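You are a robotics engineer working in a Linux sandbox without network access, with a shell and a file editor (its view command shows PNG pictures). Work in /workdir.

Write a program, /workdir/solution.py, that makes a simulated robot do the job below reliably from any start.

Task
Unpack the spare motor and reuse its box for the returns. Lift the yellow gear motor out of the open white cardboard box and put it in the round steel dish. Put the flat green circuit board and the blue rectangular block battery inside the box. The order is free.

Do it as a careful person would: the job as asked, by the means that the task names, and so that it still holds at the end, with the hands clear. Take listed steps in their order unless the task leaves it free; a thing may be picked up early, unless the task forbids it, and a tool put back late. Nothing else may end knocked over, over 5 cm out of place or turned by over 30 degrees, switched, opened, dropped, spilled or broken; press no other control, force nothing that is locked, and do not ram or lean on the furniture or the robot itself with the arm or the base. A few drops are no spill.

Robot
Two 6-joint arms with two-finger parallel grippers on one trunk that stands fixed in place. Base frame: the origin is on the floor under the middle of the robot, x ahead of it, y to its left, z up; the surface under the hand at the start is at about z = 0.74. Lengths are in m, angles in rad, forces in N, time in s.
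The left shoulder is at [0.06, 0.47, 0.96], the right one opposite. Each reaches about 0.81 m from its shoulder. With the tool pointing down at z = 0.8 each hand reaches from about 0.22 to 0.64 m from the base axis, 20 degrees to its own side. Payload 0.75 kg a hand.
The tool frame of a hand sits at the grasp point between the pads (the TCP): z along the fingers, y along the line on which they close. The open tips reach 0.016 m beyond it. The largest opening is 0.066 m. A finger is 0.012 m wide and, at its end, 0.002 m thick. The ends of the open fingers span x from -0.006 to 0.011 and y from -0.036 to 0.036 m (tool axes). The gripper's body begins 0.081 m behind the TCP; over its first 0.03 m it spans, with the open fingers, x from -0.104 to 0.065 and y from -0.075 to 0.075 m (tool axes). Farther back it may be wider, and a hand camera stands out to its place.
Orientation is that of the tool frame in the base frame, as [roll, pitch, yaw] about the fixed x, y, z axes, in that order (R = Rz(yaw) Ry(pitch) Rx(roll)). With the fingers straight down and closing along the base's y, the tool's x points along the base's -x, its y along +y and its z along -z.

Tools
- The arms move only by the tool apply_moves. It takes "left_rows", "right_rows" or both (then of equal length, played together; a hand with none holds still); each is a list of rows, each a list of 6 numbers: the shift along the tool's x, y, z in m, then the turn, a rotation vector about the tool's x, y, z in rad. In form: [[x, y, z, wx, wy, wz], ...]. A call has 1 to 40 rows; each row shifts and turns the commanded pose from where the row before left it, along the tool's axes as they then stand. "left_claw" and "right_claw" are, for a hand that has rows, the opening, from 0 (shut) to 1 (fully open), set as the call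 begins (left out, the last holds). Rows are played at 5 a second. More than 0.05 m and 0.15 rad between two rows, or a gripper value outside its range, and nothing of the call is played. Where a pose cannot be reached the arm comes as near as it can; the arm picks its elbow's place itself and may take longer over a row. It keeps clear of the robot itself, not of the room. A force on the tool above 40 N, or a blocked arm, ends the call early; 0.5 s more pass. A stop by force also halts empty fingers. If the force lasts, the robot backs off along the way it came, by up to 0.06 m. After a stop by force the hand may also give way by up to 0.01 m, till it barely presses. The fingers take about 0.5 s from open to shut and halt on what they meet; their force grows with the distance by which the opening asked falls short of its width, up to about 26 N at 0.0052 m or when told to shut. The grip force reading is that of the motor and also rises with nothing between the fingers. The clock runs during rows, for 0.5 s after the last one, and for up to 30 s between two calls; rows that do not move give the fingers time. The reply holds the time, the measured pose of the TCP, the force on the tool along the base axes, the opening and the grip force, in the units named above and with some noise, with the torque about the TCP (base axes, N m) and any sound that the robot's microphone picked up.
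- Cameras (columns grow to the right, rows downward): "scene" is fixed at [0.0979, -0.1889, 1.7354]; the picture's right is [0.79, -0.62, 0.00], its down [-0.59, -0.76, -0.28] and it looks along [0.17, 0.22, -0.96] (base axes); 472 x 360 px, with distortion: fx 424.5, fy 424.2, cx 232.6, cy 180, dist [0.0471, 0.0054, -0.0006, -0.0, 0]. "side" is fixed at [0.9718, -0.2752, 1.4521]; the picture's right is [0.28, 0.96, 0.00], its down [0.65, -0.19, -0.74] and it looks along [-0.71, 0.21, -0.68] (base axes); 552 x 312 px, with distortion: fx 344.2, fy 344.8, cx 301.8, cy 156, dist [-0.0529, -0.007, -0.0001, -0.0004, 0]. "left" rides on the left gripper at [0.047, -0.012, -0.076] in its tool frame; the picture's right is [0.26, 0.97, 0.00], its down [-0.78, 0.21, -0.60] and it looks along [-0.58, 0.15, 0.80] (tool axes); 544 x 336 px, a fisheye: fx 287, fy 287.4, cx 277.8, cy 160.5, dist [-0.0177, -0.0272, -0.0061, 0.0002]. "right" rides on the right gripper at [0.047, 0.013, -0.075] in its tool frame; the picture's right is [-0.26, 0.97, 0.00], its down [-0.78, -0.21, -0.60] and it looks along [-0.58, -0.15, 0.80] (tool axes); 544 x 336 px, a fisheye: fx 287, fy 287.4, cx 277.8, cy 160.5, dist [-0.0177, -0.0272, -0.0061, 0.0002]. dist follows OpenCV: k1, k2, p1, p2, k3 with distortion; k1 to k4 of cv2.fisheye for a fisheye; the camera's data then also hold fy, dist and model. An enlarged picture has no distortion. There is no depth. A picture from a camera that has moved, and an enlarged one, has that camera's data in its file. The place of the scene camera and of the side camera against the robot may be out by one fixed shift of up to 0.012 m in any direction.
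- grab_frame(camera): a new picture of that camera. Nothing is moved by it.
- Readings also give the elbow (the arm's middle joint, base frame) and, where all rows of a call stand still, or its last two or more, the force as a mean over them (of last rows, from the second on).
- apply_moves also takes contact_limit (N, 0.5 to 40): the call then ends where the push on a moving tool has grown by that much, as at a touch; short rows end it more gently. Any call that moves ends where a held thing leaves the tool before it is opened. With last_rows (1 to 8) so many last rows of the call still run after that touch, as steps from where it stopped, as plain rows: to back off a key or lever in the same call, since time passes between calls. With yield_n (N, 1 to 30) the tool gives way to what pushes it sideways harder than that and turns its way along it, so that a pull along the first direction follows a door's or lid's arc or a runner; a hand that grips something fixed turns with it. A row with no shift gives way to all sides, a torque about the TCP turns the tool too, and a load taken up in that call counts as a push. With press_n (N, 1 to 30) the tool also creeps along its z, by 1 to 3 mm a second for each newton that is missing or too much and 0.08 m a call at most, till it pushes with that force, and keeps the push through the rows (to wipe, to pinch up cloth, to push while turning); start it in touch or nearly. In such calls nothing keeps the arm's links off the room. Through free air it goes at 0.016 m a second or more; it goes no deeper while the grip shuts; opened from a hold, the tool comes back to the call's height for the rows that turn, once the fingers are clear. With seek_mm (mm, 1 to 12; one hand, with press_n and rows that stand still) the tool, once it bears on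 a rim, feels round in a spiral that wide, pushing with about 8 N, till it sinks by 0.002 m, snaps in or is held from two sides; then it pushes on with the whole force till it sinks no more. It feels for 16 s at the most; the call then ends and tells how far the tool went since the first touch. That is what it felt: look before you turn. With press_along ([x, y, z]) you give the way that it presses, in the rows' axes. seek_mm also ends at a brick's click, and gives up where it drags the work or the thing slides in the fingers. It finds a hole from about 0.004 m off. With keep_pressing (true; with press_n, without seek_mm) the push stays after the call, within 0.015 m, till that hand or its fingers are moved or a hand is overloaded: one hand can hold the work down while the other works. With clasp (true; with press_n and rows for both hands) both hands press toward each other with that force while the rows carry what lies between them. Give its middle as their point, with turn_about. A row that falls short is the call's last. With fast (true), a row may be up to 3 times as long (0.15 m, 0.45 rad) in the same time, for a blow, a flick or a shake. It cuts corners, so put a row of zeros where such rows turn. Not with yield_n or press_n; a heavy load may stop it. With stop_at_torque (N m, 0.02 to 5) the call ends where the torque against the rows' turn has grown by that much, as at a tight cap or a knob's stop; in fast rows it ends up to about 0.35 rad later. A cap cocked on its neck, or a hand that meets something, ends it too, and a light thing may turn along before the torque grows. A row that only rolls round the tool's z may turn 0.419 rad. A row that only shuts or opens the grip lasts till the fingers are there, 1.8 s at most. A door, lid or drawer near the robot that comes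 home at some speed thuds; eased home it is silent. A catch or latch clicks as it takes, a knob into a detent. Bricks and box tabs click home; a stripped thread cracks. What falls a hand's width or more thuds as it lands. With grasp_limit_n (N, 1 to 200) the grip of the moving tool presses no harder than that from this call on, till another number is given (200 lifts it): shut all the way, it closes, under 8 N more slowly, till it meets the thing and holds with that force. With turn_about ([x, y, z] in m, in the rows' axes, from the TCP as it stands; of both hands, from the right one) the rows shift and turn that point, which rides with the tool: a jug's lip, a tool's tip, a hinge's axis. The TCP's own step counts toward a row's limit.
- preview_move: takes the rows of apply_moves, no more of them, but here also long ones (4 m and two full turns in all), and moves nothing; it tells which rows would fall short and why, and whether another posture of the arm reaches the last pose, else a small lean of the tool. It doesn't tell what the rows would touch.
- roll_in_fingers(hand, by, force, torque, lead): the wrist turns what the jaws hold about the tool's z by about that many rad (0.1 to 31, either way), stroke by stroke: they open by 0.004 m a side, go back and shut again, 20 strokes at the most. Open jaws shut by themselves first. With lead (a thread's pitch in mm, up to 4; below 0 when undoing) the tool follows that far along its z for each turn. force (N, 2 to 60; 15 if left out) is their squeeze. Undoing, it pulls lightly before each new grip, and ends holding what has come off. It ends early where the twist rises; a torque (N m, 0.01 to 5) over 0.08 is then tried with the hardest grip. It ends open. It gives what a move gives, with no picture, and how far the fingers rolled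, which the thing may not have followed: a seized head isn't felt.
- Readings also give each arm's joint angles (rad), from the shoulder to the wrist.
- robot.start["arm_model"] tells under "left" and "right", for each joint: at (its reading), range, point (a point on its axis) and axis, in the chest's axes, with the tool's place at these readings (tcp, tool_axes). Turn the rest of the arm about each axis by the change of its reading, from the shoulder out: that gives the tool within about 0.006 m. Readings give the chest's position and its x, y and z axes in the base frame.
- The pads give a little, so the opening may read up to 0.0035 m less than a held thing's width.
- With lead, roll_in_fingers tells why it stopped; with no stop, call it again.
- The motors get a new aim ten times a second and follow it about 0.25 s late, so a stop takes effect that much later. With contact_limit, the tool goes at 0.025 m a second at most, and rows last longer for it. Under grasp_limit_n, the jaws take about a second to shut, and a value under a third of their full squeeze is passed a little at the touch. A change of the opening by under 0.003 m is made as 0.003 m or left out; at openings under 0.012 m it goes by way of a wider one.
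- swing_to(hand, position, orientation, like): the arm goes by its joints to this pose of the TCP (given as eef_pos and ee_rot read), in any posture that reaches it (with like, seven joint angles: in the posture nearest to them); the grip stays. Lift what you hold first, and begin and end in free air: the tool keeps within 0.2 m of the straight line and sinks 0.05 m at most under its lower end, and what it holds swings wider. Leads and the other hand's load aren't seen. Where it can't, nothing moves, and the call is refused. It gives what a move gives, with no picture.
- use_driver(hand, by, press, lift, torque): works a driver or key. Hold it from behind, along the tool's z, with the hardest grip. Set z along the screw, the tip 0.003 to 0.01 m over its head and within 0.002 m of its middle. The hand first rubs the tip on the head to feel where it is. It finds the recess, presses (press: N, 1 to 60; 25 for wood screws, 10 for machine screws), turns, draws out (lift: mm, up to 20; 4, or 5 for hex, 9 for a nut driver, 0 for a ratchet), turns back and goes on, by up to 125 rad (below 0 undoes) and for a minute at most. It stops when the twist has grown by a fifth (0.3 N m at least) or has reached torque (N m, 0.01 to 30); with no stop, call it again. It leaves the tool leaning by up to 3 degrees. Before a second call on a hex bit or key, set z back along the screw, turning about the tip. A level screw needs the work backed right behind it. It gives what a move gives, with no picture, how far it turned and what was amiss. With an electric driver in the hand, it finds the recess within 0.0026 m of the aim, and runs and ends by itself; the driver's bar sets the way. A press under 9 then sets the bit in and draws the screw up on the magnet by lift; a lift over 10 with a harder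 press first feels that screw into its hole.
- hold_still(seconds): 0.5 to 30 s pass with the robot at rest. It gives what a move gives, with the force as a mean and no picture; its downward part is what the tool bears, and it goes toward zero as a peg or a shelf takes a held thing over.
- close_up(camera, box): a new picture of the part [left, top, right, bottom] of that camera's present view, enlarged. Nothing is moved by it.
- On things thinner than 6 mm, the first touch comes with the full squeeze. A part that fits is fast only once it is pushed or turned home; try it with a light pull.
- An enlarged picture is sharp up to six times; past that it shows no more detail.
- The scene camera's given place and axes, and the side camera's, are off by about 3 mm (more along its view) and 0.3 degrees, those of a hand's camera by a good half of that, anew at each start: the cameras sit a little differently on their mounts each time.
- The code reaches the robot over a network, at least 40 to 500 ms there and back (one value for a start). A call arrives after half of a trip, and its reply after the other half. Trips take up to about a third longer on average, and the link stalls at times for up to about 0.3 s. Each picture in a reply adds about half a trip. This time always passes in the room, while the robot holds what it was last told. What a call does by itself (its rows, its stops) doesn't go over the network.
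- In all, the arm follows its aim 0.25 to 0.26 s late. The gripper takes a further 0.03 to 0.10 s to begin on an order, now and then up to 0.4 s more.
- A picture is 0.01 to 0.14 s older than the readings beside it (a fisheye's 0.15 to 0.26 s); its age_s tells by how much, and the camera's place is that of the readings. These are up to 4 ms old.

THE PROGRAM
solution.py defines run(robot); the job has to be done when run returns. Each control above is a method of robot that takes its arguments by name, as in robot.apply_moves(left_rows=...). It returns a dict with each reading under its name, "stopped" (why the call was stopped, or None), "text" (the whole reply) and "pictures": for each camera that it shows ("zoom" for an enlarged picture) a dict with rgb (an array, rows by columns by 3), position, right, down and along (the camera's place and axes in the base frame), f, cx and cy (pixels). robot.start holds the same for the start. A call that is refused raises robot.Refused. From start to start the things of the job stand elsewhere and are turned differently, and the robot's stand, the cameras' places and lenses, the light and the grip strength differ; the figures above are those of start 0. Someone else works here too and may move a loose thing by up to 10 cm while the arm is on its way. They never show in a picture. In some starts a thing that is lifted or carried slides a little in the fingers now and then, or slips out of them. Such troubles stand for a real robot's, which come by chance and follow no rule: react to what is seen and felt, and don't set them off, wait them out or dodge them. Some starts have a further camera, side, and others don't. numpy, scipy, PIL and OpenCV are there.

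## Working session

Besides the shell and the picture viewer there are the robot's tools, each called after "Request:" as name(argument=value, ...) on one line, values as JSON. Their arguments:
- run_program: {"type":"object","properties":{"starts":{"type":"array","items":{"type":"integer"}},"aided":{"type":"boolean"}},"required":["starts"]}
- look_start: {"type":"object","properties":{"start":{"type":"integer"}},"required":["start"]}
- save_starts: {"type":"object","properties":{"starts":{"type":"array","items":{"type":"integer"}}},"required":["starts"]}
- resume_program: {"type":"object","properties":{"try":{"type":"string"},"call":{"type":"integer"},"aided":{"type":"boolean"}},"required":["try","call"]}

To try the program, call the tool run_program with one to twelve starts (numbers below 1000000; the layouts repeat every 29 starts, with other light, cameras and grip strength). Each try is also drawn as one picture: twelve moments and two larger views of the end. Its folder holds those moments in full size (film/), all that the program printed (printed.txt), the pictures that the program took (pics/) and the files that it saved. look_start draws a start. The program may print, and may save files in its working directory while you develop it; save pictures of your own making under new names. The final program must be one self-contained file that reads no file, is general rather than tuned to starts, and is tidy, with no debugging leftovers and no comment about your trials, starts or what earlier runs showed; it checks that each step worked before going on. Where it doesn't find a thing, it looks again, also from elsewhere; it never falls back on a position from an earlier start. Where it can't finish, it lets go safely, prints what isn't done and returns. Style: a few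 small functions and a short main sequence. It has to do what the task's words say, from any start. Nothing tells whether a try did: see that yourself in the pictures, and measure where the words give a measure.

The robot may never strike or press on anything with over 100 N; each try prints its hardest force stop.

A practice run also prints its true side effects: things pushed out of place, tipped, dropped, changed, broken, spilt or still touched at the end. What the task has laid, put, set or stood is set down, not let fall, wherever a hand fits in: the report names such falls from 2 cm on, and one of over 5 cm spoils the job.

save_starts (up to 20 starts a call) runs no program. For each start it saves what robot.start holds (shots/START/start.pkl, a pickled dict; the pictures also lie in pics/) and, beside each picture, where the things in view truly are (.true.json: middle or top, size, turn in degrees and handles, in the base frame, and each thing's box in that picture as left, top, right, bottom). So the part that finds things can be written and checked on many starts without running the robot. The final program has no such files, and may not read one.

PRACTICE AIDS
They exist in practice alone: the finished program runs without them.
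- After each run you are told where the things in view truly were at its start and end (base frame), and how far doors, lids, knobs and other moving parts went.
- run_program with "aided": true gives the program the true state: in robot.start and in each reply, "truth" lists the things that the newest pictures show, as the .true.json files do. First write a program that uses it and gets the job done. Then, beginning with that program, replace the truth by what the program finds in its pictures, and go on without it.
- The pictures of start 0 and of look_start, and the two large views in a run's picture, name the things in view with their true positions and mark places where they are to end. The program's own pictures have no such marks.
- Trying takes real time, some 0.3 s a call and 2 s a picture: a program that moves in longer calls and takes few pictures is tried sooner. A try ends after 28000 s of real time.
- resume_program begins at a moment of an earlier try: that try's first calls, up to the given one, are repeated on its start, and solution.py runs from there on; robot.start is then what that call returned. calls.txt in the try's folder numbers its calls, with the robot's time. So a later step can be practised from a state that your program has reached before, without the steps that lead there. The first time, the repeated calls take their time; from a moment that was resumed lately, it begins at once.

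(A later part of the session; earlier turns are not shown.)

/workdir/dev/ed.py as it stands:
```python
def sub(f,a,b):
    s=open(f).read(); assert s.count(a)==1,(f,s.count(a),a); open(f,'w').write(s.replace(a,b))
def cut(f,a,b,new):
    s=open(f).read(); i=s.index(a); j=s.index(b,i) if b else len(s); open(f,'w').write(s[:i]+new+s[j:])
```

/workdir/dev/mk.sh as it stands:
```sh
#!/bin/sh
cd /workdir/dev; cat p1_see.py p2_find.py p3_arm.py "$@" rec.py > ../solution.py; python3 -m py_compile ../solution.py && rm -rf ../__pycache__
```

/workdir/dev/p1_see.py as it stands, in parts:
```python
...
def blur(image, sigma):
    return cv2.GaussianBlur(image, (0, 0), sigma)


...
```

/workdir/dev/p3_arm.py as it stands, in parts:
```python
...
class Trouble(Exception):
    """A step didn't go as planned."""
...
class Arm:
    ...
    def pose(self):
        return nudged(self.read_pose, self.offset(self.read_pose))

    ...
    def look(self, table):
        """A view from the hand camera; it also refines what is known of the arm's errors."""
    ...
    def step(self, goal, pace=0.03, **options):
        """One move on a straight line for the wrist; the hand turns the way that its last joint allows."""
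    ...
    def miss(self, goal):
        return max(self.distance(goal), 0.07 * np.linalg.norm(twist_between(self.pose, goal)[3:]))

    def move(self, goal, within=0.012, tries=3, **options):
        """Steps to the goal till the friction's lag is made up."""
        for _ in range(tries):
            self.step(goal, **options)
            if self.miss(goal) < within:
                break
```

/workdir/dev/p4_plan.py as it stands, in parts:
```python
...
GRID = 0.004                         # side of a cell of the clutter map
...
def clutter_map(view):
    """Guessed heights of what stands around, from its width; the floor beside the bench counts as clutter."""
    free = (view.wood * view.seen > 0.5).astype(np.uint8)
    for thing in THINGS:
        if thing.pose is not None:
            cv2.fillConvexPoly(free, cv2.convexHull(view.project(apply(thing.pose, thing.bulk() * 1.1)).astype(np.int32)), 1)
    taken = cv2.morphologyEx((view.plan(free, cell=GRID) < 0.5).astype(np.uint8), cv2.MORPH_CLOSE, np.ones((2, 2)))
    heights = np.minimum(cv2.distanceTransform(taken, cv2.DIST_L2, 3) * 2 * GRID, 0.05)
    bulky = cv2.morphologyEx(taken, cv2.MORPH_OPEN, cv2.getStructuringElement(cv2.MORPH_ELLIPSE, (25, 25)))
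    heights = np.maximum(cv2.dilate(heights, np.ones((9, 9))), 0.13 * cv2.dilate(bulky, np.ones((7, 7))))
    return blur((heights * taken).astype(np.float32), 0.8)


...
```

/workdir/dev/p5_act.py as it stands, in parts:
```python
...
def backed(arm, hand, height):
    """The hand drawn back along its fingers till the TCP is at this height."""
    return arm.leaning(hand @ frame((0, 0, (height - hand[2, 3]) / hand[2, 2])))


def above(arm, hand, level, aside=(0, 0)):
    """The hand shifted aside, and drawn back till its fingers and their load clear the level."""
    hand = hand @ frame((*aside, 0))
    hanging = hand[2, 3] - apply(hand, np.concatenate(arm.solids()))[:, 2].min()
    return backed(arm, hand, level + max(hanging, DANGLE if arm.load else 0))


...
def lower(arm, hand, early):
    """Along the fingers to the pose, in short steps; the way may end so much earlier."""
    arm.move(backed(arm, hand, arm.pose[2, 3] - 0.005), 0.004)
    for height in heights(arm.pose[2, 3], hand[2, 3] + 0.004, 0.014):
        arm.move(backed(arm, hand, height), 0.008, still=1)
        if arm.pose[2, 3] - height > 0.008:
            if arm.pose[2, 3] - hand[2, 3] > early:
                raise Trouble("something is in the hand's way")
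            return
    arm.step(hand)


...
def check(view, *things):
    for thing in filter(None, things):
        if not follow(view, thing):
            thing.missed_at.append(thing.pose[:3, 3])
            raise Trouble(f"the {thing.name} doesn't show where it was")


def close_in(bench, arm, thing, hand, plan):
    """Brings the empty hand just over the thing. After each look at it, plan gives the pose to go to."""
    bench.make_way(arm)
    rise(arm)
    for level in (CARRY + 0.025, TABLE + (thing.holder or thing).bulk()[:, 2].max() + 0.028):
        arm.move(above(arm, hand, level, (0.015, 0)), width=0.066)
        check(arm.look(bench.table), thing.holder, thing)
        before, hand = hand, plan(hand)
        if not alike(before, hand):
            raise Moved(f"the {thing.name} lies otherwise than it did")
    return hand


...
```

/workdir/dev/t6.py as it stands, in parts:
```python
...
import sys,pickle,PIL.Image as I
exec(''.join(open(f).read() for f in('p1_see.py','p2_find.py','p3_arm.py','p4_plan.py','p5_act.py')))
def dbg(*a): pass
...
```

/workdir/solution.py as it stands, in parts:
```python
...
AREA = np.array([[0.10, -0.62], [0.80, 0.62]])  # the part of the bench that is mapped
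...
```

```bash
cd /workdir/dev && python3 - <<'E'
from ed import *
sub('p4_plan.py','''    heights = np.maximum(cv2.dilate(heights, np.ones((9, 9))), 0.13 * cv2.dilate(bulky, np.ones((7, 7))))
    return blur((heights * taken).astype(np.float32), 0.8)''','''    tall = 0.16 * cv2.dilate(cv2.dilate(bulky, np.ones((9, 9))) * taken, np.ones((5, 5)))
    return blur(np.maximum(cv2.dilate(heights, np.ones((9, 9))) * taken, tall).astype(np.float32), 0.8)''')
cut('p3_arm.py','''    def move(self''',None,'''    def move(self, goal, within=0.012, **options):
        """Steps to the goal till the friction's lag is made up. Returns whether the hand got down to it."""
        short = np.inf
        for _ in range(3):
            self.step(goal, **options)
            short, before = self.pose[2, 3] - goal[2, 3], short
            if self.miss(goal) < within or short > max(0.008, before - 0.002):
                break
        return short < max(within, 0.008)
''')
sub('p5_act.py','''        arm.move(backed(arm, hand, height), 0.008, still=1)
        if arm.pose[2, 3] - height > 0.008:
''','''        if not arm.move(backed(arm, hand, height), 0.008, still=1):
''')
sub('p5_act.py','''        arm.move(above(arm, hand, level, (0.015, 0)), width=0.066)
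        check(arm.look(bench.table), thing.holder, thing)
''','''        if not arm.move(above(arm, hand, level, (0.015, 0)), width=0.066):
            raise Trouble("something is in the hand's way")
        check(arm.look(bench.table), thing.holder, thing)
''')
E
L=$(ls ds | sed 's/.pkl//; s/_start/s/' | grep -E '^(020|021|016|013)'); echo $L | tr ' ' '\n' | xargs -P 2 -n 16 python3 t6.py 2>&1 | sort -n > plan_after.txt; diff plan_before.txt plan_after.txt | grep '^>' | cut -c1-200; python3 t6.py 021s23 021s25 016s12
```

```text
> 1 motor  0.0 l s0.543 t 0 >  0.0 s0.301 t 1 | board 10.3 l s0.567 t35 turn-63 >  4.0 s0.526 t 7 | ttery  0.1 r s0.382 t 0 >  0.1 s0.556 t 4
> 2 motor  2.9 r s0.482 t 2 >  2.8 s0.575 t23 | board  5.6 r s0.567 t32 >  2.9 s0.470 t 6 | ttery  0.2 r s0.340 t 0 >  0.2 s0.478 t 1
> 3 motor  0.0 l s0.532 t 0 >  0.0 s0.335 t 0 | board 11.8 r s0.577 t35 turn-32 >  3.6 s0.518 t 8 | ttery  0.1 r s0.367 t 2 >  0.0 s0.552 t 2
> 4 motor  0.6 r s0.434 t 0 >  0.6 s0.561 t14 | board  5.3 r s0.577 t27 >  2.3 s0.412 t 4 | ttery  0.1 r s0.371 t 2 >  0.0 s0.432 t 2
> 5 motor  0.1 l s0.556 t 0 >  0.0 s0.306 t 0 | board  7.4 l s0.577 t34 >  3.1 s0.540 t 8 | ttery  0.1 r s0.356 t 0 >  0.1 s0.510 t 1
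> 6 motor  0.0 l s0.505 t 0 >  0.0 s0.309 t 0 | board  2.2 l s0.562 t21 >  1.2 s0.507 t 1 | ttery  0.4 r s0.436 t 2 >  0.2 s0.556 t 4
> 7 motor  1.1 r s0.458 t 1 >  0.9 s0.563 t16 | board  8.1 r s0.564 t29 turn45 >  2.5 s0.451 t 4 | ttery  4.0 r s0.358 t17 >  0.2 s0.412 t15
> 9 motor  4.1 l s0.577 t11 >  0.0 s0.537 t11 | board  2.4 r s0.577 t 7 >  0.2 s0.549 t 5 | ttery  1.7 r s0.347 t25 >  0.4 s0.530 t20
> 10 motor  0.3 l s0.565 t 7 >  0.0 s0.398 t 7 | board  8.2 r s0.545 t29 >  2.7 s0.573 t 7 | ttery  0.6 r s0.446 t 2 >  0.4 s0.561 t 8
> 11 motor  0.1 l s0.556 t 5 >  0.0 s0.297 t 5 | board  9.6 l s0.566 t34 turn48 >  3.5 s0.558 t 7 | ttery  0.2 r s0.413 t 1 >  0.2 s0.547 t 2
> 12 motor  6.3 r s0.529 t 0 > 64.5 s0.591 t51 | board  5.3 r s0.559 t15 turn82 >  0.7 s0.536 t 0 | ttery  2.7 r s0.288 t31 >  0.4 s0.474 t21
> 12 motor  6.3 r s0.530 t 0 > 63.8 s0.588 t52 | board  5.3 r s0.559 t15 turn82 >  0.7 s0.536 t 0 | ttery  2.7 r s0.288 t31 >  0.4 s0.473 t21
> 13 motor  6.0 r s0.474 t 0 > 17.0 s0.577 t41 | board  1.8 r s0.563 t14 >  0.7 s0.478 t 2 | ttery  5.5 r s0.384 t15 >  0.0 s0.413 t15
> 14 motor  0.1 l s0.541 t 1 >  0.0 s0.303 t 1 | board 12.5 l s0.569 t40 turn48 >  5.7 s0.529 t 7 | ttery  2.7 r s0.319 t 4 >  2.4 s0.577 t17
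> 15 motor  0.0 l s0.500 t 0 >  0.0 s0.306 t 1 | board  8.2 l s0.576 t39 >  5.0 s0.468 t 8 | ttery  6.6 r s0.282 t 5 >  0.3 s0.542 t 5
> 16 motor  2.6 l s0.577 t 9 >  0.0 s0.389 t 9 | board 12.4 l s0.566 t35 turn56 >  7.2 s0.577 t10 | ttery  2.2 r s0.272 t27 >  0.2 s0.471 t20
> 16 motor  2.6 l s0.577 t 9 >  0.0 s0.391 t 9 | board 12.4 l s0.566 t35 turn56 >  7.1 s0.577 t10 | ttery  2.2 r s0.272 t27 >  0.2 s0.472 t20
> 17 motor  2.3 r s0.461 t 1 >  2.1 s0.571 t22 | board  9.9 r s0.577 t31 turn-63 >  2.9 s0.451 t 5 | ttery  0.2 r s0.298 t 5 >  0.1 s0.466 t 5
> 18 motor  0.2 l s0.559 t 5 >  0.0 s0.273 t 5 | board  9.7 l s0.565 t33 turn45 >  3.5 s0.557 t 7 | ttery  0.1 r s0.430 t 1 >  0.0 s0.495 t 1
> 19 motor  0.2 l s0.554 t 1 >  0.0 s0.434 t 1 | board  8.6 r s0.571 t30 turn-60 >  2.6 s0.472 t 5 | ttery  0.1 r s0.406 t 0 >  0.1 s0.484 t 1
> 20 motor  0.3 r s0.428 t 1 >  0.3 s0.559 t 9 | board  3.8 r s0.568 t28 >  2.0 s0.406 t 4 | ttery  0.3 r s0.298 t 4 >  0.0 s0.433 t 4
> 21 motor  2.6 r s0.354 t 1 >  2.5 s0.573 t23 | board  2.1 r s0.565 t19 >  1.0 s0.353 t 1 | ttery  0.1 r s0.256 t 4 >  0.0 s0.369 t 5
> 22 motor  0.2 l s0.364 t 7 >  0.0 s0.242 t 7 | board  1.6 l s0.574 t 7 >  0.2 s0.372 t 5 | ttery  3.6 l s0.569 t37 >  1.2 s0.344 t21
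> 23 motor  0.8 l s0.568 t 6 >  0.4 s0.561 t15 | board  5.2 r s0.555 t13 turn-36 >  0.8 s0.473 t 1 | ttery  0.4 r s0.407 t 2 >  0.2 s0.475 t 3
> 25 motor  0.1 l s0.420 t 1 >  0.0 s0.311 t 1 | board  4.9 l s0.566 t32 >  2.9 s0.406 t 6 | ttery  4.9 r s0.370 t 2 >  4.2 s0.577 t14
> 26 motor  0.5 l s0.569 t 7 >  0.0 s0.381 t 7 | board  4.0 r s0.577 t23 >  1.7 s0.495 t 2 | ttery  8.8 r s0.311 t18 >  0.3 s0.515 t16
> 27 motor  1.7 r s0.470 t 2 >  1.6 s0.568 t20 | board 10.1 l s0.577 t41 >  5.5 s0.562 t11 | ttery  0.4 r s0.279 t 4 >  0.2 s0.475 t 5
> 28 motor  0.0 l s0.405 t 0 >  0.0 s0.304 t 0 | board  8.2 l s0.564 t29 turn82 >  2.5 s0.397 t 5 | ttery  1.1 l s0.562 t25 >  0.1 s0.344 t20
23 motor  0.8 l s0.568 t 6 >  0.4 s0.561 t15 | board  5.2 r s0.555 t13 turn-36 >  0.8 s0.473 t 1 | ttery  0.4 r s0.407 t 2 >  0.2 s0.475 t 4
25 motor  0.1 l s0.420 t 1 >  0.0 s0.311 t 1 | board  4.9 l s0.566 t32 >  2.9 s0.406 t 6 | ttery  4.2 r s0.370 t 2 >  4.1 s0.577 t15
12 motor  6.2 r s0.530 t 0 > 68.2 s0.594 t52 | board  5.3 r s0.559 t15 turn82 >  0.7 s0.536 t 0 | ttery  2.8 r s0.287 t31 >  0.4 s0.474 t21
```

View /workdir/dev/h.png

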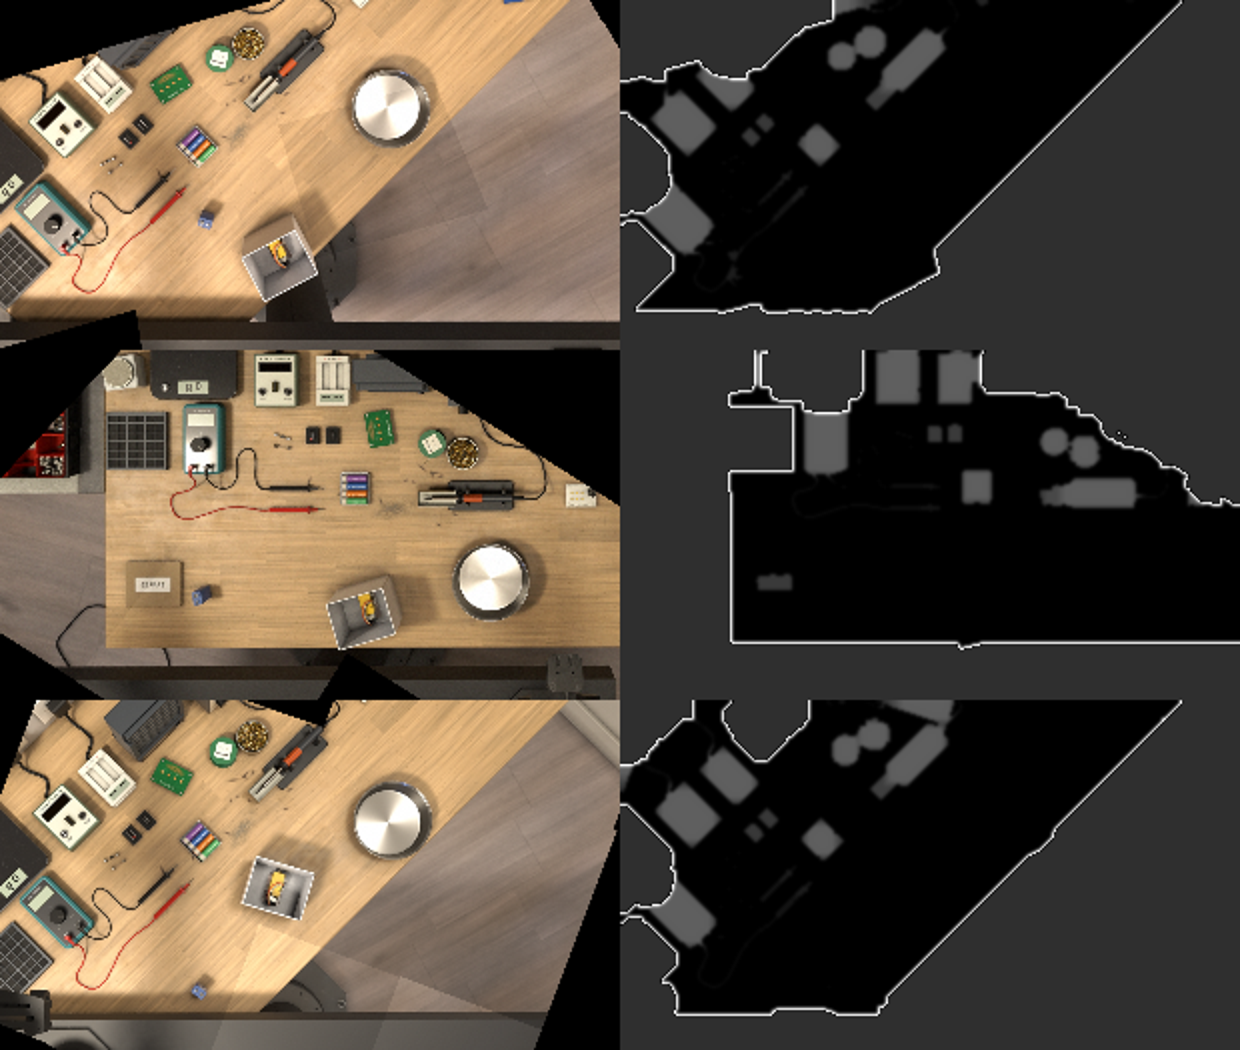

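```bash
cd /workdir/dev && python3 - <<'E'
from ed import *
sub('p4_plan.py','''    tall = 0.16 * cv2.dilate(cv2.dilate(bulky, np.ones((9, 9))) * taken, np.ones((5, 5)))
''','''    bulky[:round((0.45 - AREA[0, 0]) / GRID)] = 0  # near the robot, what is that wide is the floor
    tall = 0.16 * cv2.dilate(cv2.dilate(bulky, np.ones((9, 9))) * taken, np.ones((5, 5)))
''')
E
sed -i 's/\*1900/*1500/' t6.py
python3 t6.py 020s7 020s9 016s13 021s15 016s26 021s23 016s12 020s16 021s22| cut -c1-200;  ./mk.sh p4_plan.py p5_act.py; cp ../solution.py build_023.py
```

```text
7 motor  1.1 r s0.458 t 1 >  0.9 s0.563 t16 | board  8.1 r s0.564 t29 turn45 >  2.5 s0.451 t 4 | ttery  0.1 r s0.301 t 0 >  0.1 s0.460 t 1
9 motor  4.0 l s0.577 t11 >  0.0 s0.537 t11 | board  2.4 r s0.577 t 7 >  0.2 s0.549 t 5 | ttery  0.3 r s0.388 t 2 >  0.2 s0.542 t 1
13 motor  6.0 r s0.474 t 0 > 19.2 s0.577 t40 | board  1.5 r s0.561 t11 >  0.3 s0.462 t 1 | ttery  0.1 r s0.349 t 5 >  0.0 s0.484 t 5
15 motor  0.0 l s0.500 t 0 >  0.0 s0.306 t 0 | board  8.2 l s0.576 t39 >  4.9 s0.468 t 8 | ttery  2.2 r s0.296 t 8 >  0.3 s0.539 t 9
26 motor  0.5 l s0.568 t 7 >  0.0 s0.381 t 6 | board  4.0 r s0.577 t23 >  1.7 s0.495 t 2 | ttery  4.9 r s0.281 t 8 >  0.2 s0.488 t 9
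23 motor  0.8 l s0.568 t 6 >  0.4 s0.561 t15 | board  5.2 r s0.555 t13 turn-36 >  0.8 s0.473 t 1 | ttery  0.4 r s0.407 t 2 >  0.2 s0.475 t 3
12 motor  6.3 r s0.531 t 0 > 63.9 s0.591 t52 | board  5.3 r s0.559 t15 turn82 >  0.7 s0.539 t 1 | ttery  2.1 r s0.284 t28 >  0.2 s0.474 t20
16 motor  2.6 l s0.577 t 9 >  0.0 s0.390 t 9 | board 12.4 l s0.566 t35 turn56 >  7.1 s0.577 t10 | ttery  0.7 r s0.268 t13 >  0.0 s0.492 t12
22 motor  0.2 l s0.365 t 2 >  0.1 s0.238 t 5 | board  1.6 l s0.574 t 7 >  0.2 s0.372 t 5 | ttery  3.6 l s0.569 t37 >  1.2 s0.344 t22
```

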